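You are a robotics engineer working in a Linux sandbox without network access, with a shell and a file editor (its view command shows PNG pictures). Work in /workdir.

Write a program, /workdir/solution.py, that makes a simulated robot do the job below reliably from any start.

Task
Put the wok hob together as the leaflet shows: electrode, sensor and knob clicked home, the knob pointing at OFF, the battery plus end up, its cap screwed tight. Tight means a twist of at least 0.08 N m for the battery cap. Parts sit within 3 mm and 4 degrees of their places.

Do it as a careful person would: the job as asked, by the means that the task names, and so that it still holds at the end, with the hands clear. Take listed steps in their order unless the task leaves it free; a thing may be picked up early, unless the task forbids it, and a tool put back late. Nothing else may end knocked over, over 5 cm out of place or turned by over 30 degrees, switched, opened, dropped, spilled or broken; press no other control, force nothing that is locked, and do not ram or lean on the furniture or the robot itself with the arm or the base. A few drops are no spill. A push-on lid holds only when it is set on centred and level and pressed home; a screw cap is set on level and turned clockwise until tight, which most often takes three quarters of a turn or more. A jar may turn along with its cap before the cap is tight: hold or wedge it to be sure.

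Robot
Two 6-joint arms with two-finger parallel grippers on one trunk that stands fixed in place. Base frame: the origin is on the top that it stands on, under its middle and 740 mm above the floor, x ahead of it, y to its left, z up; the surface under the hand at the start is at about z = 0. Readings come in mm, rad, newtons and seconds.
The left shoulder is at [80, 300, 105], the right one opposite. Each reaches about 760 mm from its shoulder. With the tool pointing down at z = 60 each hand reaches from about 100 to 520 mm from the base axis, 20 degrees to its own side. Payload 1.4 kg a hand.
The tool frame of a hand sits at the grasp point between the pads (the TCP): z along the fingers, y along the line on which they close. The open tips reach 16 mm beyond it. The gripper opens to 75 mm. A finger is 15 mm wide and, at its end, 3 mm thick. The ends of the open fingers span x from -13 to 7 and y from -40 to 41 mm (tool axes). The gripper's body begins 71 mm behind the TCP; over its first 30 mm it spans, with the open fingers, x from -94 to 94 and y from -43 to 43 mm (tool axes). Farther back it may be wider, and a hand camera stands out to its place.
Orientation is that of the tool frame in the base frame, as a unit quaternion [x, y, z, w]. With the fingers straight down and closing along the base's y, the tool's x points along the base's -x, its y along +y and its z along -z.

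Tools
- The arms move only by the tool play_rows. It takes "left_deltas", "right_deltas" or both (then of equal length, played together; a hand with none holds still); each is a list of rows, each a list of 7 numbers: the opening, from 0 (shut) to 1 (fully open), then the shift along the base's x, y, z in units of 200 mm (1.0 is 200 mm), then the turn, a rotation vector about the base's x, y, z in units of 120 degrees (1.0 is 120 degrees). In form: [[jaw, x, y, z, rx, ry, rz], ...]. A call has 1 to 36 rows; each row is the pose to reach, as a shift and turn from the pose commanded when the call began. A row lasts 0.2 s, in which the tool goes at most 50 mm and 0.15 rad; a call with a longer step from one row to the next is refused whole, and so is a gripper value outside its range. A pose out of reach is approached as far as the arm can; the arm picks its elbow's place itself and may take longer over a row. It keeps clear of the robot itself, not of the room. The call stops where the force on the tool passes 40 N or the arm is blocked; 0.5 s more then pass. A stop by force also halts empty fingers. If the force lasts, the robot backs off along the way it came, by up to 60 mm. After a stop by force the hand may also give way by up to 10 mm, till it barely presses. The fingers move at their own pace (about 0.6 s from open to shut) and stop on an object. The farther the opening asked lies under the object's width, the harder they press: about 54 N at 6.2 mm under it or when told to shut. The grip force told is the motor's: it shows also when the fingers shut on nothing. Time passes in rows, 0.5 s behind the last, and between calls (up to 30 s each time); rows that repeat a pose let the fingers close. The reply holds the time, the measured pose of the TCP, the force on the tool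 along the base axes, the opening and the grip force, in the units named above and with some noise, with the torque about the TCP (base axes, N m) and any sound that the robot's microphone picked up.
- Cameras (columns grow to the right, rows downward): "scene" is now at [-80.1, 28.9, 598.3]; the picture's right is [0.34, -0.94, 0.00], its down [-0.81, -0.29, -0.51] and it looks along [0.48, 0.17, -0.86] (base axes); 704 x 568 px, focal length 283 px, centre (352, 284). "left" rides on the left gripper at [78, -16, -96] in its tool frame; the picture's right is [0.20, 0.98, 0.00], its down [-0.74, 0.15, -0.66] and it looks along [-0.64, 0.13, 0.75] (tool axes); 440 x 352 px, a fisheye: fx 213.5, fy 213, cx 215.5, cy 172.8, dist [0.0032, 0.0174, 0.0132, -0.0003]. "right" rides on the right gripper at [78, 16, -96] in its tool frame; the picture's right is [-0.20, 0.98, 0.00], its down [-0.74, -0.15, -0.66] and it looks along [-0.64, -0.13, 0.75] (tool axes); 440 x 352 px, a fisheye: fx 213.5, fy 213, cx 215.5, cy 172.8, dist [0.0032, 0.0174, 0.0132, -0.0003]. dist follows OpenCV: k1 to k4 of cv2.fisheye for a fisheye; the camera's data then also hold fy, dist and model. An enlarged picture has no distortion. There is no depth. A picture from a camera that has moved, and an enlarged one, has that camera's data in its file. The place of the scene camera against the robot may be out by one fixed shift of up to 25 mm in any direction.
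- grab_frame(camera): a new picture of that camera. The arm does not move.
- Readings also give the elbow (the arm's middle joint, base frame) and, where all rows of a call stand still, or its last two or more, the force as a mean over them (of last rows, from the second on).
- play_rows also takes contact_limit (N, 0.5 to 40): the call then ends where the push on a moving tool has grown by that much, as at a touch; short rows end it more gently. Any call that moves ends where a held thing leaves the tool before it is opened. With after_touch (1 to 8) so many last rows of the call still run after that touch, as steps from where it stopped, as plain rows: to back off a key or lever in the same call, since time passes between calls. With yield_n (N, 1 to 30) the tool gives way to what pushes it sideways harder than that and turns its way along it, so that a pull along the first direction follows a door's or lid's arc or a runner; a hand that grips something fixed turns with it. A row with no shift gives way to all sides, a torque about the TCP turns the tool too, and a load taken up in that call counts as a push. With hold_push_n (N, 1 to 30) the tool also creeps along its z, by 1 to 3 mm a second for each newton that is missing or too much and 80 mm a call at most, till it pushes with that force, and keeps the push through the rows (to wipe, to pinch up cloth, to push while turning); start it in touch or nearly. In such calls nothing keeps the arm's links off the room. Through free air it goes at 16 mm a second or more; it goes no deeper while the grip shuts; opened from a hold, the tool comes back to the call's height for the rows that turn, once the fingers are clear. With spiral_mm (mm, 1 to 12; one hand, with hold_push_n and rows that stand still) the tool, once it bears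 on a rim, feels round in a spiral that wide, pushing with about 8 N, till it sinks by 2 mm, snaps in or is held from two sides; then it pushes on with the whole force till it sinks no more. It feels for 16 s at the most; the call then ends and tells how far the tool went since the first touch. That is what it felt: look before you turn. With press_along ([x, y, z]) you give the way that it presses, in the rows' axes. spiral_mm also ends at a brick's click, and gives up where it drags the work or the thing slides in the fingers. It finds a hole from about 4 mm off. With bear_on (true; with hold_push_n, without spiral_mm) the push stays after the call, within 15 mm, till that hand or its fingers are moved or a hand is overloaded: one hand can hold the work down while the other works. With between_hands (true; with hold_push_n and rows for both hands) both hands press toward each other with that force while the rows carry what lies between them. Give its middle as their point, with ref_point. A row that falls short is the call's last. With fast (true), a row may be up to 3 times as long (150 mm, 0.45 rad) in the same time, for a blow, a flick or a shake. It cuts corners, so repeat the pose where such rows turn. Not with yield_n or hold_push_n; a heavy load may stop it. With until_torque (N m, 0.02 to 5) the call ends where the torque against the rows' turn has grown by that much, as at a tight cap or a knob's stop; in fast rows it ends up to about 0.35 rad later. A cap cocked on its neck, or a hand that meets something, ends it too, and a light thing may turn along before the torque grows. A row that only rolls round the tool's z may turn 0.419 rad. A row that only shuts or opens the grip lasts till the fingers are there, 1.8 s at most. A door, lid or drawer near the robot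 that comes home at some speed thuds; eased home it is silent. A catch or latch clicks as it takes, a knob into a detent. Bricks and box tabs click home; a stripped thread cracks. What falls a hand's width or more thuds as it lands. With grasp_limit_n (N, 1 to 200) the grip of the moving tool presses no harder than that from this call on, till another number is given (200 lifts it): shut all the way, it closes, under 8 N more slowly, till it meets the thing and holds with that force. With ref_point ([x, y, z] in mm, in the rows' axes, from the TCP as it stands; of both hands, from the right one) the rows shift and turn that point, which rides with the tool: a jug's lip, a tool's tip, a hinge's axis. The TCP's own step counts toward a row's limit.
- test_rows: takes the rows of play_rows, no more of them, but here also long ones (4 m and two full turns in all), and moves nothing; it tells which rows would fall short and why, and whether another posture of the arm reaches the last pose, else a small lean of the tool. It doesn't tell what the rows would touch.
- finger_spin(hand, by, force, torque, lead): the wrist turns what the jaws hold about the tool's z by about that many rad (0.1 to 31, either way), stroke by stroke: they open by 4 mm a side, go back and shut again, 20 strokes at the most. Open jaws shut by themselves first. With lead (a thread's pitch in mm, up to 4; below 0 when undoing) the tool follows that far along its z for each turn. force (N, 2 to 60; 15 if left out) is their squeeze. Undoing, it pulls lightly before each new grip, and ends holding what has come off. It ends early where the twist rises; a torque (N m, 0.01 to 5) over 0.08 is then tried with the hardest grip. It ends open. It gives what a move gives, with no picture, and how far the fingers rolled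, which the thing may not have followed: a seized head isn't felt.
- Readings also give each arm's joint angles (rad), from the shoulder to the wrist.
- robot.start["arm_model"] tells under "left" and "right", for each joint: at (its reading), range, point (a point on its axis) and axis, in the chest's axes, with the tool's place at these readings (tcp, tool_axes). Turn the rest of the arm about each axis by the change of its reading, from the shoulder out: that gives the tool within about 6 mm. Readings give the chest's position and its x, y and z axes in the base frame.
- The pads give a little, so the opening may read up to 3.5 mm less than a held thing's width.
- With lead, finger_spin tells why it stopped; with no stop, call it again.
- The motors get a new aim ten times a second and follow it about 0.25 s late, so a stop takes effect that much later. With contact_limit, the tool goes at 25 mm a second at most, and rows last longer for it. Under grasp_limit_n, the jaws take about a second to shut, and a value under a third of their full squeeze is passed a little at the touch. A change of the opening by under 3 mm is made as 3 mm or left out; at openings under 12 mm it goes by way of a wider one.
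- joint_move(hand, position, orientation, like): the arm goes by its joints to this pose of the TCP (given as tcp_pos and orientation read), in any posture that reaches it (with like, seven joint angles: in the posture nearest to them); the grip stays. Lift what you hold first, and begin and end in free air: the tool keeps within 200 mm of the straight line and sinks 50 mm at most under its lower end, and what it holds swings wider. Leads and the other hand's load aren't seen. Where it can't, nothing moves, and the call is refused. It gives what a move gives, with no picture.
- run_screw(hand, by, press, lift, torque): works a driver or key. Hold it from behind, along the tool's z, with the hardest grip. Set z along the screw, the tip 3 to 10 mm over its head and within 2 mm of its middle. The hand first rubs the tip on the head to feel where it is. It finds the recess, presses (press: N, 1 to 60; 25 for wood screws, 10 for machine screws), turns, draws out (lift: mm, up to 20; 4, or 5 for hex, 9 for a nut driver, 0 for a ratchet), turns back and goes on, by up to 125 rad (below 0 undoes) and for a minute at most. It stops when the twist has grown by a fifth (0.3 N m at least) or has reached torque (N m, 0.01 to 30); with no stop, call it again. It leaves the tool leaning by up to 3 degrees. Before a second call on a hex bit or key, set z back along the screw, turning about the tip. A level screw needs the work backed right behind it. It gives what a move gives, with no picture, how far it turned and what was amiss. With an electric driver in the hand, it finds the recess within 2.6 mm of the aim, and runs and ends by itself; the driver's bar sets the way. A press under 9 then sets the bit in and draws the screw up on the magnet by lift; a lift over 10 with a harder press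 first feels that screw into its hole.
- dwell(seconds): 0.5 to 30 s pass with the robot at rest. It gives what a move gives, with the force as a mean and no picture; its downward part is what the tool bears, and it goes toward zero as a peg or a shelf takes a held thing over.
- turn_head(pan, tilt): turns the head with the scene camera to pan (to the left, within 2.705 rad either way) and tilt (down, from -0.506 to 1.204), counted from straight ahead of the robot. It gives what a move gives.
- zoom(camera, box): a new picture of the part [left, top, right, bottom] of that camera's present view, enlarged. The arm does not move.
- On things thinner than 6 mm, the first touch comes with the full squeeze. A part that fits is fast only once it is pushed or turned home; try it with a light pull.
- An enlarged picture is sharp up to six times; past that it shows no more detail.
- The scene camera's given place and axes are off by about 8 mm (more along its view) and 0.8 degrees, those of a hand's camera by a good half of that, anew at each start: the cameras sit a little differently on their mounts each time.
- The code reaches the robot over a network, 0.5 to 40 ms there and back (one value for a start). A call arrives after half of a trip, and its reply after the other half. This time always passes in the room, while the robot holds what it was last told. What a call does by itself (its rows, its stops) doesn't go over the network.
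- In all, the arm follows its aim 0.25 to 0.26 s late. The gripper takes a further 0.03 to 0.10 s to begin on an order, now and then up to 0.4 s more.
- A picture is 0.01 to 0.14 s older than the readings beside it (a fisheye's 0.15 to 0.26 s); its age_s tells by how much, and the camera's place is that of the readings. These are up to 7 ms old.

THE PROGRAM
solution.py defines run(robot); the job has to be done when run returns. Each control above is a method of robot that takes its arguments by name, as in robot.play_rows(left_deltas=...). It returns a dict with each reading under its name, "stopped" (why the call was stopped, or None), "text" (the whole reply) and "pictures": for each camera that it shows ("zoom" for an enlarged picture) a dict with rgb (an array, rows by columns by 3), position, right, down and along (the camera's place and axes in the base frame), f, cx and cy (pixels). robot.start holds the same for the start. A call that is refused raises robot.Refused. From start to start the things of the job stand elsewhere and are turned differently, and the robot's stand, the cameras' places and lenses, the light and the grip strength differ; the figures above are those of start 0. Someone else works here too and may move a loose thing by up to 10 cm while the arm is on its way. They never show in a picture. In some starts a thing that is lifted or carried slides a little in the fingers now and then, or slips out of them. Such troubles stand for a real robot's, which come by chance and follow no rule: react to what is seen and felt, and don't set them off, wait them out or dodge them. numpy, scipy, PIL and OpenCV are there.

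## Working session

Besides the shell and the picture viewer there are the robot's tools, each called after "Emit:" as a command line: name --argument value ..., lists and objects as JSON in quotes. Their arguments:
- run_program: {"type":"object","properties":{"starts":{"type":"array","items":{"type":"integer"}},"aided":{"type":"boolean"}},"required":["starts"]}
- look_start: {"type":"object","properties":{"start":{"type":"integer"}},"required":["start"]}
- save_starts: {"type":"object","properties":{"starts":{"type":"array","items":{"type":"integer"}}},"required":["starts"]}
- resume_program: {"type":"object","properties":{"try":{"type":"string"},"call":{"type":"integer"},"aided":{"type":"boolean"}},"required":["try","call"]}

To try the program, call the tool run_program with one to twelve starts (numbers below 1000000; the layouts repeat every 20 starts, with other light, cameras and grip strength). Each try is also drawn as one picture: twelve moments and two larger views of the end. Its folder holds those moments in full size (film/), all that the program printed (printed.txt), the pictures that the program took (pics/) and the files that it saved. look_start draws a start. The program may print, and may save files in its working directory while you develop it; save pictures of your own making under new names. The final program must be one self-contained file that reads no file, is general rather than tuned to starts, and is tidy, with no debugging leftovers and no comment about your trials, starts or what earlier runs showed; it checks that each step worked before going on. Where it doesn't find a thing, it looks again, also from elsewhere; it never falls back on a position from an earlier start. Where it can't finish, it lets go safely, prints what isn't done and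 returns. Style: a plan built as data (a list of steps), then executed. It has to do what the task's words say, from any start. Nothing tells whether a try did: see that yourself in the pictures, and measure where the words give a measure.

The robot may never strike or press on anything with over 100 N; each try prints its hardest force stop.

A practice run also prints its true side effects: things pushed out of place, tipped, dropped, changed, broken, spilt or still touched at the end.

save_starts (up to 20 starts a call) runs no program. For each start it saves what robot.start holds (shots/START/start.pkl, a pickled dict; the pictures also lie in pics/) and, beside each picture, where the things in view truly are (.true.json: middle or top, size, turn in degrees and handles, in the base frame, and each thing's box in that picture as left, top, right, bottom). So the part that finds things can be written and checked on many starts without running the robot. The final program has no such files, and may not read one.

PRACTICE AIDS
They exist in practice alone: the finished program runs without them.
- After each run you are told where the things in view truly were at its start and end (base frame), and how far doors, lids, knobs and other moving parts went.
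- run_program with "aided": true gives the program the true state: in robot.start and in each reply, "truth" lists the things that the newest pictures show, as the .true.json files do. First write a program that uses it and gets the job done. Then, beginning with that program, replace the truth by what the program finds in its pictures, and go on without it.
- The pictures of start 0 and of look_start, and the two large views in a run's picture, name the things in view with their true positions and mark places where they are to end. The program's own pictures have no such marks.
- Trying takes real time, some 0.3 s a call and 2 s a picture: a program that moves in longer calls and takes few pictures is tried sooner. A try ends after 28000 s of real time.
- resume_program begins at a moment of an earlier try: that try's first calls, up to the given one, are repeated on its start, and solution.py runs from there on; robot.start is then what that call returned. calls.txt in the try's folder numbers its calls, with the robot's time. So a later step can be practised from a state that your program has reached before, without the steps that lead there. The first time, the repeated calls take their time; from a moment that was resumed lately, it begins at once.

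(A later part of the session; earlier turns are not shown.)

```bash
cd /workdir; ls runs; cat runs/012_start10/notes.txt | cut -c1-220 | head -150
```

```text
001_start0
003_start0
004_start10
004_start2
005_start10
005_start2
006_start3
007_start14
008_start0
008_start3
009_start3
009_start7
010_start12
011_start10
011_start11
011_start12
011_start15
011_start17
011_start2
011_start4
011_start5
011_start6
011_start7
012_start10
012_start11
[9s c5 v1] hob 0.96 [0.45, 0.33, 0.32, 0.91, 0.91, 0.91, 0.91, 0.91, 0.91, 0.43, 0.3, 0.32, 0.41, 0.28, 0.32]
[10s c7 v3] scene [0.96 0.85 0.76] [-0.28  0.06 -0.18] [ 0.01  0.02 -0.  ] [376.2   35.88   0.  ]
[15s c10 v5] bearings left 0.95 [303, 425] [-5.41  3.24 -1.72] [-0.97 -1.03 -1.34]
[20s c13 v7] bearings left 0.90 [372, 406] [-12.15  -1.72  -4.65] [0.21 0.91 0.61]
[24s c16 v9] bearings left 0.94 [372, 444] [4.13 0.85 0.64] [ 0.14 -0.59 -0.17]
[27s c19 v11] bearings left 0.93 [364, 445] [-0.51  0.03 -0.1 ] [0.04 0.05 0.16]
[29s c22 v13] bearings left 0.94 [382, 460] [0.01 0.34 0.64] [-0.21  0.01  0.14]
[32s c25 v15] bearings left 0.93 [389, 371] [ 0.48 -0.77 -0.32] [-0.03 -0.07 -0.02]
[34s c28 v17] bearings left 0.96 [379, 366] [ 0.77  0.93 -0.36] [-0.09 -0.06  0.22]
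[34s c28 v17] errors [2.89 7.03 0.05] [ 0.05 -0.99 -0.33  0.16  0.21  0.31 -1.45  1.06  1.59  0.04  0.04  0.02  0.22  0.39  0.23] [-4.01 -1.16 -2.03] [ 0.15 -0.24 -0.44]
[42s c32 v19] bearings right 0.86 [300, 400] [ 3.13 -2.45 -5.28] [1.15 1.62 1.22]
[48s c35 v21] bearings right 0.84 [333, 410] [9.67 3.31 2.01] [ 0.44  0.25 -0.26]
[52s c38 v23] bearings right 0.83 [307, 408] [-1.09  1.23  2.43] [-0.06  0.49  0.17]
[57s c41 v25] bearings right 0.89 [306, 390] [-0.57 -1.59 -1.67] [-0.17  0.13 -0.12]
[60s c44 v27] bearings right 0.87 [341, 441] [ 0.07 -1.19  0.99] [-0.02 -0.11 -0.27]
[63s c47 v29] bearings right 0.83 [327, 406] [ 0.68  0.88 -0.65] [-0.06 -0.08  0.11]
[65s c50 v31] bearings right 0.86 [368, 356] [-0.44  0.64  0.53] [-0.1  -0.16  0.13]
[65s c50 v31] errors [0.32 3.11 1.69] [-0.23 -1.19 -0.19 -0.09  0.16  0.59 -2.22 -1.    0.87  0.04  0.05  0.02  0.25  0.3   0.24] [3.78 0.83 2.59] [-0.06  0.22  0.24]
[78s c66 v46] found wok stand 0 0.82 [ 47.98 255.    48.85] 0.07 true (array([ 48., 255.,  49.]), -90.0, 0, [12.0, 86.0])
[78s c66 v46] found burner head 0 0.97 [  91.52 -205.     31.93] 0.06 true (array([  92., -205.,   32.]), -90.0, 0, [12.0, 52.0])
[78s c66 v46] found ring cover 0 1.10 [ -50.81 -316.39   19.32] 0.09 true (array([ -51., -316.,   19.]), -6.0, 0, [12.0, 27.0])
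[78s c66 v46] found flame ring 0 1.19 [  92.54 -338.47   19.02] 0.09 true (array([  92., -338.,   19.]), -90.0, 0, [12.0, 26.0])
[78s c66 v46] found battery 0 0.98 [-125.02 -365.36   37.28] 0.62 true (array([-125., -365.,   37.]), -90.0, 0, [12.0, 63.0])
[78s c66 v46] found collar 0 1.06 [-91.91 286.06  16.61] 0.80 true (array([-92., 286.,  17.]), -17.0, 0, [12.0, 21.0])
[79s c66 v46] found crown 0 1.11 [-169.05 -156.88   12.77] 1.62 true (array([-168., -157.,   12.]), -180.0, 5, [-1.0, 25.0])
[79s c66 v46] found sensor 0 1.00 [-188.81 -264.48    6.49] 90.74 true (array([-189., -264.,    7.]), -166.0, 90, [0.0, 13.0])
[79s c66 v46] found battery cap 0 1.11 [-119.77  428.26   12.38] 0.12 true (array([-120.,  428.,   13.]), -50.0, 0, [0.0, 25.0])
[80s c66 v46] found electrode 0 0.87 [ -93.87 -189.24   18.29] 90.28 true (array([ -94., -189.,   18.]), -116.0, 90, [11.0, 25.0])
[84s c66 v46] found crown cover 2 0.79 [-205.11 -365.29    8.  ] 0.20 true (array([-205., -365.,    8.]), -3.0, 0, [0.0, 16.0])
[84s c66 v46] found knob 2 0.77 [-167.61  157.24   20.24] 26.69 true (array([-168.,  157.,   20.]), -88.0, 28, [-1.0, 41.0])
[91s c68 v48] collar cost 2.95 [('L', 15, 47.4, 2.5, '')]
[94s c71 v50] measure collar [48, 49] 0.84 [0.87 0.92] [120, 49] x [0.34 0.11 0.42] [-0.2   0.39  0.01] cam [ 0.33 -1.15  0.46] hob [0.   0.31]
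[94s c71 v50] true (array([-92., 286.,  17.]), -17.0, 0, [12.0, 21.0]) [-91.57 286.17  17.03]
[95s c72 v50] settle 1 [ 0.4  -0.42 -1.28] [-0.07  0.07 -0.12]
[96s c75 v50] settle 3 [-0.   -0.16  0.36] [-0.1   0.01 -0.07]
[98s c76 v50] grip 44.60 54.00 [-0.2, 0.7, 1.3]
[101s c79 v52] measure collar [50, 51] 0.72 [0.76 0.79] [94, 42] x [-0.07  0.04 -0.38] [-0.13 -0.32 -0.  ] cam [ 0.18 -0.3  -0.48] hob [0.   0.27]
[101s c79 v52] true (array([-94., 286.,  47.]), -17.0, 0, [42.0, 52.0]) [-93.39 286.33  47.4 ] 0.25
[108s c81 v52] settle 1 [-0.92 -0.17 -2.94] [ 0.1   0.07 -0.13]
[109s c83 v54] measure collar [52, 53] 0.78 [0.77 0.95] [84, 42] x [ 0.6   0.46 -0.44] [ 0.02 -0.22  0.  ] cam [ 0.46 -0.44  0.2 ] hob [0.92 0.88]
[109s c83 v54] true (array([-98., -76., 110.]), -97.0, 0, [105.0, 114.0]) [-98.08 -75.36 110.31] 0.49
[112s c86 v54] settle 3 [-0.13 -0.05 -0.19] [ 0.   -0.09 -0.03]
[113s c88 v56] measure collar [54, 55] 0.77 [0.79 0.89] [89, 44] x [-0.47 -0.54 -0.02] [-0.13 -0.01  0.  ] cam [-0.47  0.07 -0.23] hob [0.92 0.89]
[113s c88 v56] true (array([-100.,  -76.,  101.]), -97.0, 1, [96.0, 106.0]) [-100.34  -75.49  101.62] 0.16
[115s c91 v56] settle 3 [ 0.28 -0.05  0.76] [-0.08  0.04 -0.  ]
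[116s c93 v58] measure collar [56, 57] 0.76 [0.77 0.88] [90, 43] x [0.25 0.16 0.14] [ 0.08  0.07 -0.  ] cam [0.25 0.22 0.07] hob [0.71 0.88]
[116s c93 v58] true (array([-100.,  -75.,  100.]), -97.0, 1, [96.0, 105.0]) [-100.03  -74.8   100.83] 0.17
[117s c94 v58]   h 22.88 23.24 [-0.14  0.23] [-0.05  0.    0.01] [0.4, -0.6, 0.4]
[118s c95 v58]   h 21.38 20.84 [-0.06  0.13] [-0.13 -0.03  0.01] [0.7, -0.8, 0.7]
[119s c96 v58]   h 19.88 18.68 [ 0.61 -0.31] [-0.2  -0.1   0.04] [1.8, -2.4, 2.1]
[120s c97 v58]   h 16.88 16.60 [-0.21 -0.07] [-0.16 -0.04 -0.  ] [1.9, -0.9, -0.1]
[120s c98 v58]   h 13.88 13.09 [-0.32 -0.03] [-0.16 -0.03 -0.  ] [0.8, -1.3, 0.7]
[121s c99 v58]   h 10.88 9.71 [ 0.84 -0.55] [-0.34 -0.09  0.07] [1.3, -1.9, 0.4]
[122s c100 v58]   h 7.88 6.21 [-0.34 -0.08] [-0.07  0.09 -0.04] [0.9, -2.3, 1.1]
[123s c101 v58]   h 4.88 2.69 [ 0.52 -0.24] [-0.09  0.07  0.04] [2.4, -3.0, -0.2]
[124s c102 v58]   h 1.88 1.01 [-0.4  0.2] [ 0.02  0.12 -0.05] [1.2, -0.9, 1.2]
[125s c103 v58]   h -1.12 0.97 [-0.28  0.31] [ 0.17  0.22 -0.  ] [2.5, -2.5, 2.3]
[126s c104 v58]   h -4.12 0.61 [0.03 0.68] [0.31 0.3  0.05] [2.7, -3.2, 3.8]
[128s c105 v58]   h -7.12 0.56 [-0.26  0.64] [0.52 0.46 0.04] [2.6, -4.1, 6.8]
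[134s c111 v60] measure collar [58, 59] 0.89 [0.93 0.93] [115, 57] x [0.13 0.   0.49] [-0.44 -0.26 -0.  ] cam [-0.16 -1.19  0.48] hob [0.97 0.88]
[134s c111 v60] PUT collar [0.13 0.49 0.51 0.  ] (array([-100.,  -75.,   77.]), -97.0, 0, [72.0, 81.0])
[136s c113 v62] battery cost 1.61 [('R', 30, 14, 0.9, '')]
[141s c117 v64] measure battery [62, 63] 0.71 [0.91 0.36] [210, 103] x [ 0.29 -0.45 -0.07] [-0.62 -0.36 -0.01] cam [-0.76 -0.69 -1.11] hob [0.35 0.64]
[141s c117 v64] measure battery [62, 63] 0.71 [0.9  0.36] [212, 103] x [-1.44  0.06 -0.82] [-0.64 -0.29 -0.02] cam [-0.6  -0.27 -1.49] hob [0.48 0.61]
[141s c117 v64] measure battery [62, 63] 0.16 [0.09 0.31] [206, 99] x [-2.89  3.02 -0.76] [-0.14 -0.42  0.02] cam [-0.22 -0.76 -1.55] hob [0.35 0.65]
[141s c117 v64] true (array([-125., -365.,   37.]), -90.0, 0, [12.0, 63.0]) [-124.73 -365.81   37.21]
[142s c118 v64] settle 1 [-0.26 -0.32 -0.77] [-0.32 -0.16 -0.22]
[143s c120 v64] settle 2 [0.38 0.26 0.69] [-0.04 -0.12 -0.17]
[144s c121 v64] grip 12.50 54.10 [0.0, -1.1, 0.5]
[147s c124 v66] measure battery [64, 65] 0.67 [0.9  0.28] [198, 109] x [ 1.64  1.23 -2.34] [ 0.42 -0.36  0.01] cam [ 0.73 -1.67  0.24] hob [0.52 0.47]
[147s c124 v66] measure battery [64, 65] 0.66 [0.9  0.28] [197, 108] x [-0.86  2.88 -3.11] [ 6.56  7.59 -0.03] cam [ 0.59 -1.74  0.71] hob [0.4  0.52]
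[148s c124 v66] measure battery [64, 65] 0.66 [0.9  0.27] [197, 109] x [ 4.07 -0.39 -2.07] [-5.72 -8.31  0.06] cam [ 0.85 -1.5  -0.35] hob [0.53 0.44]
[148s c124 v66] measure battery [64, 65] 0.59 [0.88 0.09] [194, 107] x [-3.52  5.2  -4.08] [14.24 17.16 -0.03] cam [ 0.76 -0.87  0.84] hob [0.6  0.51]
[148s c124 v66] measure battery [64, 65] 0.66 [0.9  0.28] [197, 112] x [ 6.54 -1.69 -2.04] [-13.22 -17.89   0.15] cam [ 1.29 -1.37 -1.88] hob [0.7  0.51]
[148s c124 v66] measure battery [64, 65] 0.22 [0.27 0.11] [201, 81] x [ 2.81  1.93 -3.77] [9.94 1.17 0.03] cam [ 1.52 -1.   -1.25] hob [0.69 0.66]
[148s c124 v66] measure battery [64, 65] 0.20 [0.25 0.11] [223, 100] x [-1.02  5.8  -1.76] [ 5.02 -2.7   1.1 ] cam [ 0.64 -1.25  0.82] hob [0.49 0.46]
[148s c124 v66] measure battery [64, 65] 0.12 [0.09 0.2 ] [195, 79] x [ 2.71 -0.91 -3.09] [ 6.88  7.48 -0.26] cam [ 2.03 -1.04 -1.88] hob [0.62 0.61]
[148s c124 v66] measure battery [64, 65] 0.57 [0.86 0.08] [194, 107] x [-2.83  5.72 -4.04] [14.26 17.14  0.01] cam [ 0.7  -0.84  0.9 ] hob [0.6  0.52]
[148s c124 v66] measure battery [64, 65] 0.16 [0.08 0.39] [222, 79] x [ 2.59  1.1  -1.  ] [-2.68 -2.84 -0.11] cam [ 0.45 -0.77  0.37] hob [0.52 0.42]
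[149s c124 v66] measure battery [64, 65] 0.46 [0.65 0.14] [194, 106] x [ 8.07 -4.19 -3.39] [ -8.92 -12.96  -0.12] cam [ 2.56 -0.84 -2.95] hob [0.7  0.66]
[149s c124 v66] measure battery [64, 65] 0.15 [0.13 0.2 ] [194, 90] x [ 0.82 -1.33 -2.19] [0.66 1.12 0.04] cam [ 1.63 -0.92 -1.19] hob [0.67 0.49]
[149s c124 v66] true (array([-126., -364.,   69.]), -90.0, 0, [43.0, 94.0]) [-123.8  -364.29   66.22] 1.17
[157s c127 v66] settle 2 [-0.8   1.01  1.47] [0.38 0.06 0.11]
[158s c129 v68] measure battery [66, 67] 0.85 [0.87 0.93] [150, 60] x [-0.61 -1.66  0.18] [-0.04 -0.28  0.  ] cam [-0.57 -0.64 -0.67] hob [0.87 0.92]
[158s c129 v68] true (array([-100.,   73.,  118.]), 7.0, 1, [93.0, 144.0]) [-99.26  73.28 118.18] 0.45
[164s c137 v68] settle 8 [0.84 0.98 3.5 ] [ 0.4  -0.11 -0.03]
[165s c139 v70] measure battery [68, 69] 0.87 [0.9  0.92] [159, 50] x [-0.33  0.55  0.19] [-0.27  0.26 -0.  ] cam [ 0.6   0.23 -0.52] hob [0.88 0.89]
[165s c139 v70] true (array([-102.,   74.,  110.]), 8.0, 2, [85.0, 136.0]) [-101.11   74.75  109.94] 0.76
[171s c147 v70] settle 8 [0.56 1.23 1.43] [ 0.5  -0.23 -0.21]
[172s c149 v72] measure battery [70, 71] 0.87 [0.88 0.96] [156, 50] x [-0.66  0.15  0.12] [ 0.07 -0.07  0.  ] cam [ 0.64 -0.05 -0.35] hob [0.88 0.93]
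[172s c149 v72] true (array([-101.,   74.,  112.]), 8.0, 1, [86.0, 137.0]) [-101.11   74.14  111.94] 0.46
[178s c157 v72] settle 8 [-0.33 -0.11 -1.44] [-0.24  0.01  0.1 ]
[179s c159 v74] measure battery [72, 73] 0.87 [0.88 0.96] [153, 50] x [-0.97  0.26 -0.06] [ 0.06 -0.05  0.  ] cam [ 0.87 -0.24 -0.25] hob [0.86 0.91]
[179s c159 v74] true (array([-101.,   75.,  114.]), 8.0, 1, [89.0, 140.0]) [-100.64   75.26  114.63] 0.31
[180s c160 v74] settle 1 [ 0.06 -0.29 -1.1 ] [-0.19  0.16  0.09]
[181s c161 v74]   h 43.60 45.25 [ 0.2  -0.32] [-0.2   0.16  0.08] [0.3, -0.9, -0.5]
[182s c162 v74]   h 42.10 44.46 [ 0.06 -0.58] [-0.24  0.19  0.07] [0.2, 1.4, 0.5]
[182s c163 v74]   h 40.60 42.63 [ 0.21 -0.26] [-0.17  0.14  0.07] [0.2, 1.3, 0.0]
[183s c164 v74]   h 39.10 40.64 [-0.05  0.26] [-0.09  0.06  0.13] [-3.8, -4.8, -3.5]
[184s c165 v74]   h 37.60 40.86 [-0.27  0.2 ] [-0.09  0.14  0.11] [1.3, 3.6, 1.4]
[185s c166 v74]   h 36.10 39.52 [-0.   -0.19] [-0.13  0.14  0.06] [1.7, 0.9, 0.5]
[186s c167 v74]   h 34.60 39.11 [ 0.02 -0.53] [-0.17  0.15  0.05] [0.8, 0.9, 0.2]
[186s c168 v74]   h 33.10 36.93 [-0.3  -0.02] [-0.09  0.13  0.11] [0.2, 0.9, 0.3]
[187s c169 v74]   h 30.10 34.05 [-0.11  0.11] [-0.06  0.11  0.1 ] [0.5, 1.2, 0.6]
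[188s c170 v74]   h 27.10 32.33 [-0.41 -0.04] [-0.04  0.13 -0.28] [0.2, 1.0, 1.1]
[190s c171 v74]   F 2 [ 0.02 -0.64 29.99 -0.25 -0.1   0.3 ] [-0.6, -1.8, 0.2] [0.04, -0.02, -0.03]
[193s c172 v74]   F 4 [-0.52 -0.75 21.51 -0.84  0.56  0.37] [-0.7, -0.3, -0.3] [0.1, -0.05, -0.02]
[196s c173 v74]   F 6 [-1.14 -1.12  7.15 -1.3   0.87  0.43] [-0.5, 0.7, -1.1] [0.12, -0.06, 0.03]
[199s c174 v74]   F 8 [-1.71 -0.82  2.12 -0.99  0.69  0.45] [1.5, 3.9, 9.1] [-0.03, -0.03, 0.0]
[202s c175 v74]   F 8 [-1.67 -0.86  1.9  -0.8   0.59  0.45] [1.6, 3.9, 10.1] [-0.06, -0.01, -0.04]
[209s c181 v76] measure battery [74, 75] 0.83 [0.86 0.88] [119, 64] x [-0.22 -0.21 -2.24] [ 0.89 -0.74 -0.01] cam [-0.23 -0.03  1.22] hob [0.77 0.95]
[209s c181 v76] PUT battery [ 0.3  -2.24  1.15  0.  ] (array([-100.,   74.,   67.]), 9.0, 0, [42.0, 93.0])
[211s c183 v78] knob cost 1.99 [('R', 15, 38, 1.0, '')]
[214s c186 v80] measure knob [78, 79] 0.55 [0.54 0.67] [281, 49] x [0.29 0.13 0.23] [ 1.54 -2.2  -0.39] cam [ 0.9  -0.17 -1.01] hob [0.67 0.  ]
[215s c186 v80] measure knob [78, 79] 0.54 [0.54 0.67] [281, 49] x [-0.38  0.92 -0.67] [ 1.54 -2.18 -0.41] cam [ 0.83 -0.16 -1.03] hob [0.83 0.  ]
[215s c186 v80] true (array([-168.,  157.,   20.]), -88.0, 28, [-1.0, 41.0]) [-167.33  157.36   20.47]
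[217s c191 v80] settle 5 [ 0.4   0.01 -0.62] [-0.19  0.38 -0.11]
[221s c197 v80] settle 6 [ 0.28 -0.11  0.31] [0.11 0.02 0.11]
[222s c198 v80] grip 36.80 53.80 [-1.0, -10.4, -0.6]
[226s c201 v82] measure knob [80, 81] 0.60 [0.61 0.  ] [285, 0] x [0.66 0.27 0.19] [0.34 2.19 1.08] cam [-0.    0.43 -0.07] hob [1.   0.33]
[226s c201 v82] measure knob [80, 81] 0.61 [0.62 0.  ] [285, 0] x [1.28 0.67 0.54] [-4.46 10.53 -1.35] cam [-0.11  0.33 -0.25] hob [1.   0.33]
[226s c201 v82] measure knob [80, 81] 0.49 [0.51 0.  ] [285, 0] x [-0.18  0.03  0.09] [ 3.17 -6.2   4.43] cam [0.04 0.47 0.17] hob [1.   0.33]
[226s c201 v82] measure knob [80, 81] 0.22 [0.23 0.  ] [287, 0] x [-1.04 -0.66  0.88] [-6.06  1.26  4.4 ] cam [0.12 0.27 0.48] hob [1.   0.33]
[226s c201 v82] measure knob [80, 81] 0.23 [0.24 0.  ] [280, 0] x [-3.58 -1.35  1.55] [ 5.6  -2.83  3.5 ] cam [0.14 0.36 1.43] hob [1.   0.33]
[226s c201 v82] measure knob [80, 81] 0.61 [0.62 0.  ] [285, 0] x [ 1.09  0.29 -0.76] [-4.43 10.53 -1.37] cam [ 0.03  0.5  -0.32] hob [1.   0.33]
[227s c201 v82] measure knob [80, 81] 0.60 [0.62 0.  ] [285, 0] x [ 0.29 -0.21  1.08] [ 5.1  -6.18  3.52] cam [0.09 0.35 0.16] hob [1.   0.33]
[227s c201 v82] measure knob [80, 81] 0.20 [0.21 0.  ] [283, 0] x [0.2  0.02 0.53] [ 0.74 -0.91  0.13] cam [0.02 0.39 0.1 ] hob [1.   0.33]
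[227s c201 v82] measure knob [80, 81] 0.19 [0.2 0. ] [279, 0] x [-1.07  0.29  1.3 ] [ 6.54 -3.51  3.77] cam [-0.13  0.59  0.64] hob [1.   0.33]
[227s c201 v82] true (array([-169.,  164.,   52.]), -87.0, 27, [31.0, 72.0]) [-169.31  164.79   52.53] 26.76
[235s c203 v82] settle 1 [-1.04  0.6   0.6 ] [0.67 0.04 0.1 ]
[236s c205 v84] measure knob [82, 83] 0.55 [0.56 0.55] [241, 92] x [-1.71  0.25 -0.43] [-0.41 -0.24 -0.36] cam [ 0.67 -0.91 -0.2 ] hob [0.85 0.91]
[236s c205 v84] measure knob [82, 83] 0.53 [0.55 0.5 ] [239, 92] x [-0.76  0.71 -0.82] [-5.09  7.62 -0.35] cam [ 0.54 -0.9  -0.28] hob [0.87 0.91]
[237s c205 v84] measure knob [82, 83] 0.61 [0.65 0.55] [239, 89] x [-1.79 -0.14 -0.26] [ 4.57 -7.31  0.12] cam [ 0.51 -0.89 -0.27] hob [0.87 0.91]
[237s c205 v84] measure knob [82, 83] 0.25 [0.22 0.33] [235, 103] x [ 0.21  0.57 -2.57] [-4.13  3.69 -4.3 ] cam [ 0.45 -0.72 -0.25] hob [0.83 0.91]
[237s c205 v84] measure knob [82, 83] 0.31 [0.34 0.27] [229, 81] x [-0.88  0.24  0.34] [ 5.52 -8.98 -1.13] cam [ 0.8  -1.07  0.05] hob [0.81 0.9 ]
[237s c205 v84] measure knob [82, 83] 0.54 [0.56 0.54] [241, 92] x [-0.18  0.2   0.67] [-0.35 -0.39 -0.34] cam [ 0.68 -0.88 -0.2 ] hob [0.85 0.91]
[237s c205 v84] measure knob [82, 83] 0.53 [0.56 0.51] [239, 92] x [ 0.08  0.02 -0.17] [-5.09  7.6  -0.39] cam [ 0.58 -0.92 -0.25] hob [0.87 0.91]
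[237s c205 v84] measure knob [82, 83] 0.53 [0.56 0.51] [241, 92] x [-0.29 -0.11 -0.22] [-5.17  7.91 -0.43] cam [ 0.63 -0.87 -0.23] hob [0.85 0.91]
[238s c205 v84] measure knob [82, 83] 0.54 [0.54 0.57] [239, 91] x [-1.66  0.    0.81] [ 4.38 -8.5  -0.31] cam [ 0.59 -0.93 -0.25] hob [0.87 0.91]
[238s c205 v84] measure knob [82, 83] 0.43 [0.45 0.41] [245, 94] x [0.21 0.65 2.14] [ 4.63 -6.68  0.03] cam [ 0.83 -1.25  0.04] hob [0.88 0.9 ]
[238s c205 v84] measure knob [82, 83] 0.17 [0.19 0.16] [243, 96] x [ 0.4   1.3  -0.66] [3.49 0.5  0.43] cam [ 0.57 -0.87 -0.14] hob [0.86 0.9 ]
[238s c205 v84] measure knob [82, 83] 0.18 [0.19 0.17] [242, 96] x [0.02 0.93 0.06] [3.81 0.33 0.53] cam [ 0.5  -0.87 -0.15] hob [0.87 0.9 ]
[238s c205 v84] measure knob [82, 83] 0.22 [0.23 0.22] [227, 92] x [-0.57  0.48  0.77] [ 7.41 -4.75 -0.48] cam [ 0.64 -1.   -0.01] hob [0.81 0.91]
[238s c205 v84] measure knob [82, 83] 0.26 [0.23 0.39] [217, 57] x [-0.72  0.73 -1.02] [2.73 2.82 1.39] cam [ 0.5  -0.92 -0.14] hob [0.65 0.85]
[238s c205 v84] true (array([-100.,  -75.,  115.]), -89.0, 2, [101.0, 129.0]) [-98.8  -74.75 114.96] 3.20
[247s c212 v84] settle 7 [-0.16  0.23 -0.23] [-0.14  0.13  0.22]
[249s c214 v86] measure knob [84, 85] 0.55 [0.54 0.66] [251, 71] x [-0.68  0.37  0.1 ] [-0.08 -1.19 -0.43] cam [0.51 0.05 0.06] hob [0.84 0.86]
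[249s c214 v86] measure knob [84, 85] 0.55 [0.55 0.59] [251, 71] x [ 0.24  0.85 -0.24] [-4.55  6.27 -0.71] cam [0.53 0.07 0.05] hob [0.84 0.86]
[249s c214 v86] measure knob [84, 85] 0.61 [0.65 0.54] [248, 68] x [-0.96  0.    0.3 ] [ 4.81 -8.63  0.49] cam [0.57 0.06 0.09] hob [0.83 0.86]
[249s c214 v86] measure knob [84, 85] 0.21 [0.19 0.3 ] [244, 82] x [ 0.6   0.44 -1.36] [-3.35  4.51 -2.11] cam [0.52 0.05 0.16] hob [0.83 0.86]
```

```bash
cd /workdir; wc -l src/*.py; cat src/i_work.py; cat dev/e10.py
```

```text
  239 src/a_geom.py
   64 src/b_shapes.py
  226 src/c_vision.py
  272 src/d_arm.py
  303 src/e_cell.py
  121 src/f_parts.py
   78 src/g_look.py
  214 src/g_search.py
  201 src/h_plan.py
  166 src/i_work.py
   44 src/y_dev.py
 1928 total
# ---------------------------------------------------------------- taking a part and putting it in

@dataclass
class Step:
    """One line of the leaflet: a part and its seat."""
    part: str
    place: tuple            # the seat's x and y on the hob
    height: float           # of the part's foot when it is home
    depth: float            # how far it slides from its first touch till it is home
    rise: float             # how far over its seat it is brought in
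    on: str = None          # the part that it sits on, if not on the hob itself
    fixing: str = 'rests'   # or 'drops', 'clicks', 'screws'


def offset(part, T, seat):
    """How far a part at T is from a seat: sideways, upward, in tilt and in turn (mm and degrees)."""
    shift = apply(T, part.middle) - apply(seat, part.middle)
    turn = 0 if part.round else wrap(heading(T[:3, 0]) - heading(seat[:3, 0]), 2 * np.pi / part.symmetry)
    return np.array([norm(shift[:2]), shift[2], norm(swing(T[:3, 2], seat[:3, 2])) / DEG, turn / DEG])


def is_home(part, T, seat):
    return (np.abs(offset(part, T, seat)) < (2.0, 2.0, 3.0, 3.0)).all()


class Handling:
    """One carry of a part, from taking hold of it to letting go."""

    def __init__(self, cell, part, carry):
        self.cell, self.part, self.carry, self.arm = cell, part, carry, carry.arm
        self.opening = carry.grip.width + carry.grip.spare

    @property
    def felt(self):
        """The held part's pose by the arm's readings."""
        return self.arm.tool @ self.part.in_hand

    def take(self):
        """Comes down over the part, looks at it and shuts the fingers on it."""
        cell, arm, part, hold = self.cell, self.arm, self.part, self.carry.hold
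        part.T = self.carry.source
        cell.park(cell.other(arm))
        cell.travel(arm, arm.joints(raised(part.T @ hold, LIFT)), self.opening)
        lean = 1 if abs(part.T[2, 2]) > 0.999 else 4
        for height in (14, 0) if self.carry.grip.spare < 8 else (0,):
            cell.tag = 'pre'  # dev
            T = observe(cell, arm, part, [part.T], (1.5, 1.5, 0.2 + 0.3 * lean, lean, lean, 3))
            if T is None or norm(apply(T, part.middle) - part.centre) > 6:
                part.lose()
                raise Trouble(f'the {part.name} is not where it was')
            part.T, tool = T, T @ hold
            note('true', _true(part.name), part.centre)  # dev
            arm.settle(raised(tool, 14), within=(0.7, 2))
        miss = arm.settle(tool, within=(0.6, 0.8))
        if norm(miss) > 2.5:
            raise Trouble(f'the fingers do not get down around the {part.name}')
        arm.grip(0)
        part.in_hand = inv(arm.tool) @ part.T
        part.in_hand = squared(part, part.in_hand)
        arm.load = part
        note('grip', arm.opening, arm.read('grasp_force'), arm.read('force'))  # dev
        self.check_grip()

    def check_grip(self):
        if not -4.5 < self.arm.opening - self.carry.grip.width < 2.5:
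            raise Trouble(f'the {self.part.name} is not between the pads')

    def lift(self):
        self.arm.steer(raised(self.arm.tool, LIFT + 4), rest=2)
        self.watch()

    def watch(self, *also):
        """Measures how the part lies in the hand."""
        self.check_grip()
        self.cell.tag = 'held'  # dev
        tool = self.arm.tool @ pose(p=PAD)
        guesses = [tool @ pose(rot(Y * swivel * DEG)) @ inv(tool) @ self.felt for swivel in (0, -10, 10, -22, 22)]
        T = observe(self.cell, self.arm, self.part, guesses, (2, 2, 2, 4, 4, 4), also)
        if T is None:
            raise Trouble(f'the {self.part.name} is not seen in the hand')
        self.part.T, self.part.in_hand = T, inv(self.arm.tool) @ T
        note('true', _true(self.part.name), self.part.centre, np.arccos(T[2, 2]) / DEG)  # dev

    def facing(self, target):
        """The target, for a round part turned as the part is now."""
        if not self.part.round:
            return target
        return pose(rot(swing(self.felt[:3, 2], target[:3, 2])) @ self.felt[:3, :3], target[:3, 3])

    def bring(self, rise, hover):
        """Carries the part over its target and lines it up there by eye, hover mm above it."""
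        arm, part, target = self.arm, self.part, self.carry.target
        self.cell.travel(arm, arm.joints(moved(target, Z * rise) @ self.carry.hold))
        self.check_grip()
        arm.settle(moved(target, Z * max(hover + 6, rise - 14)) @ self.carry.hold, within=(2, 3))
        for look in range(4):
            self.watch(apply(target, part.hull))
            target = self.facing(target)
            if look and norm(gap(self.felt, target)[:2]) < 0.55:
                break
            arm.settle(moved(target, Z * hover), part.in_hand, (0.3, 1.5) if self.carry.final else (2, 2))
            if not self.carry.final:
                break
        return target

    def lower(self, target, mouth):
        """Lets the part sink toward the target till something bears it; tells how far over the target that is."""
        goal = moved(target, Z * gap(target, self.felt)[2])
        while True:
            height = gap(target, self.felt)[2]
            goal = moved(goal, -Z * (1.5 if height > mouth - 3 else 3))
            self.arm.steer(goal @ inv(self.part.in_hand))
            miss = gap(self.felt, goal)
            note('  h', gap(target, goal)[2], gap(target, self.felt)[2], miss[:2], miss[3:] / DEG, self.arm.read('force'))  # dev
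            if miss[2] < -5 or height < -6:
                return gap(target, self.felt)[2]
            self.arm.correct(miss * [0.5, 0.5, 0, 0.25, 0.25, 0.25], goal[:3, 3])

    def push(self, target, force):
        """Bears down on the part where it is; tells how far over the target it then is."""
        here = moved(target, Z * (gap(target, self.felt)[2] - 1.5))
        self.arm.steer(here @ inv(self.part.in_hand), -force * Z, rest=2)
        note('  F', force, gap(target, self.felt) * [1, 1, 1, 57, 57, 57], self.arm.read('force'), self.arm.read('ft_torque'))  # dev
        return gap(target, self.felt)[2] + 0.25 * force

    def insert(self, step):
        """Slides the part into its seat, lining it up anew whenever it lands on the rim."""
        target = self.bring(step.rise, step.depth + 3)
        self.cell.link.heard = ''
        for attempt in range(5):
            height = self.lower(target, step.depth)
            for force in (3, 6):
                if height > step.depth - 3:
                    height = self.push(target, force)
            if height < step.depth - 3:
                break
            self.watch(apply(target, self.part.hull))
            astray = gap(self.felt, target)
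            note('STALL', astray[:3])  # dev
            if -astray[2] < step.depth - 3:
                break
            self.arm.settle(moved(target, Z * (step.depth + 3)), self.part.in_hand, (0.3, 1.5))
        else:
            raise Trouble(f'the {self.part.name} does not go into its seat')
        for force in (2, 4, 6, 8, 8):
            if height > 1.0:
                height = self.push(target, force)
        return target

    def click(self, target):
        for force in range(9, 37, 3):
            if any(sound in self.cell.link.heard for sound in ('snap', 'click')):
                break
            self.push(target, force)
        return any(sound in self.cell.link.heard for sound in ('snap', 'click'))

    def release(self):
        """Takes the push off the part, opens the fingers and leaves upward."""
        arm, part = self.arm, self.part
        arm.steer(arm.tool, -Z * (1 + part.weight))
        part.T, tool, arm.load = self.felt, arm.tool, None
        arm.steer(tool)
        arm.grip(self.opening)
        arm.steer(raised(tool, LIFT + 4), rest=1)


PLAN = [Step('electrode', WHITE_SOCKET, 79, 9, 29, fixing='clicks'),
        Step('sensor', BRASS_SOCKET, 79, 9, 29, fixing='clicks'),
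        Step('burner head', BURNER, 80, 12, 34),
        Step('flame ring', BURNER, 98, 5, 42, on='burner head'),
        Step('ring cover', BURNER, 105.5, 7, 35, on='flame ring'),
        Step('crown', BURNER, 110, 10, 30, on='burner head'),
        Step('crown cover', BURNER, 125, 7, 27, on='crown'),
        Step('collar', SPINDLE, 72, 22, 42),
        Step('battery', WELL, 42, 41, 60),
        Step('knob', SPINDLE, 81, 13, 33, fixing='clicks'),
        Step('battery cap', WELL, 72, 11, 42, fixing='screws'),
        Step('wok stand', BURNER, 72, 6, 88)]
def run(robot):
    c=Cell(robot)
    try:
        c.raise_arms(); c.find_hob()
        for a in c.arms.values(): c.calibrate(a); c.park(a)
        search(c,list(c.parts.values()),4)
        for s in PLAN[7:11]:
            p=c.parts[s.part]; seat=pose(p=(*s.place,s.height))
            for _ in range(4):
                review(c)
                if p.T is None: search(c,[p])
                k=plan_carry(c,p,moved(seat,Z*(2 if s.part=='battery' else 0)),s.rise,.5*(s.fixing=='clicks'),2 if s.fixing=='screws' else 95); h=Handling(c,p,k)
                try: h.take()
                except Trouble as x: note('TROUBLE',x); continue
                h.lift()
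                if not k.final: h.lower(h.bring(LIFT,5),99)
                elif s.fixing=='screws':
                    t=h.bring(s.rise,s.depth+3); note('HOVER'); _LOG['hover']=len(_LOG['calls']); h.lower(t,s.depth); h.watch(); note('cap',gap(t,h.felt)*[1,1,1,57,57,57]); h.push(t,4); h.watch(); note('cap',gap(t,h.felt)*[1,1,1,57,57,57]); _LOG['state']=dict(arms={n:{k:v for k,v in vars(a).items() if k in('errors','spread','stand','trim','bias','aim','jaw','told_mount')} for n,a in c.arms.items()},parts={n:(p.T,p.in_hand,p.seated) for n,p in c.parts.items()},scene=c.lenses['scene'].T,hand=k.arm.hand,wood=c.wood); return
                else:
                    t=h.insert(s)
                    if s.fixing=='clicks': note('CLICK',h.click(t))
                h.release(); c.tag='put'; T=observe(c,k.arm,p,[k.target,p.T],(1.5,1.5,1.5,3,3,3))
                p.T=p.tidy(T); p.seated=k.final; note('PUT',p.name,offset(p,T,k.target),_true(p.name))
                if k.final: break
    finally: _save()
```

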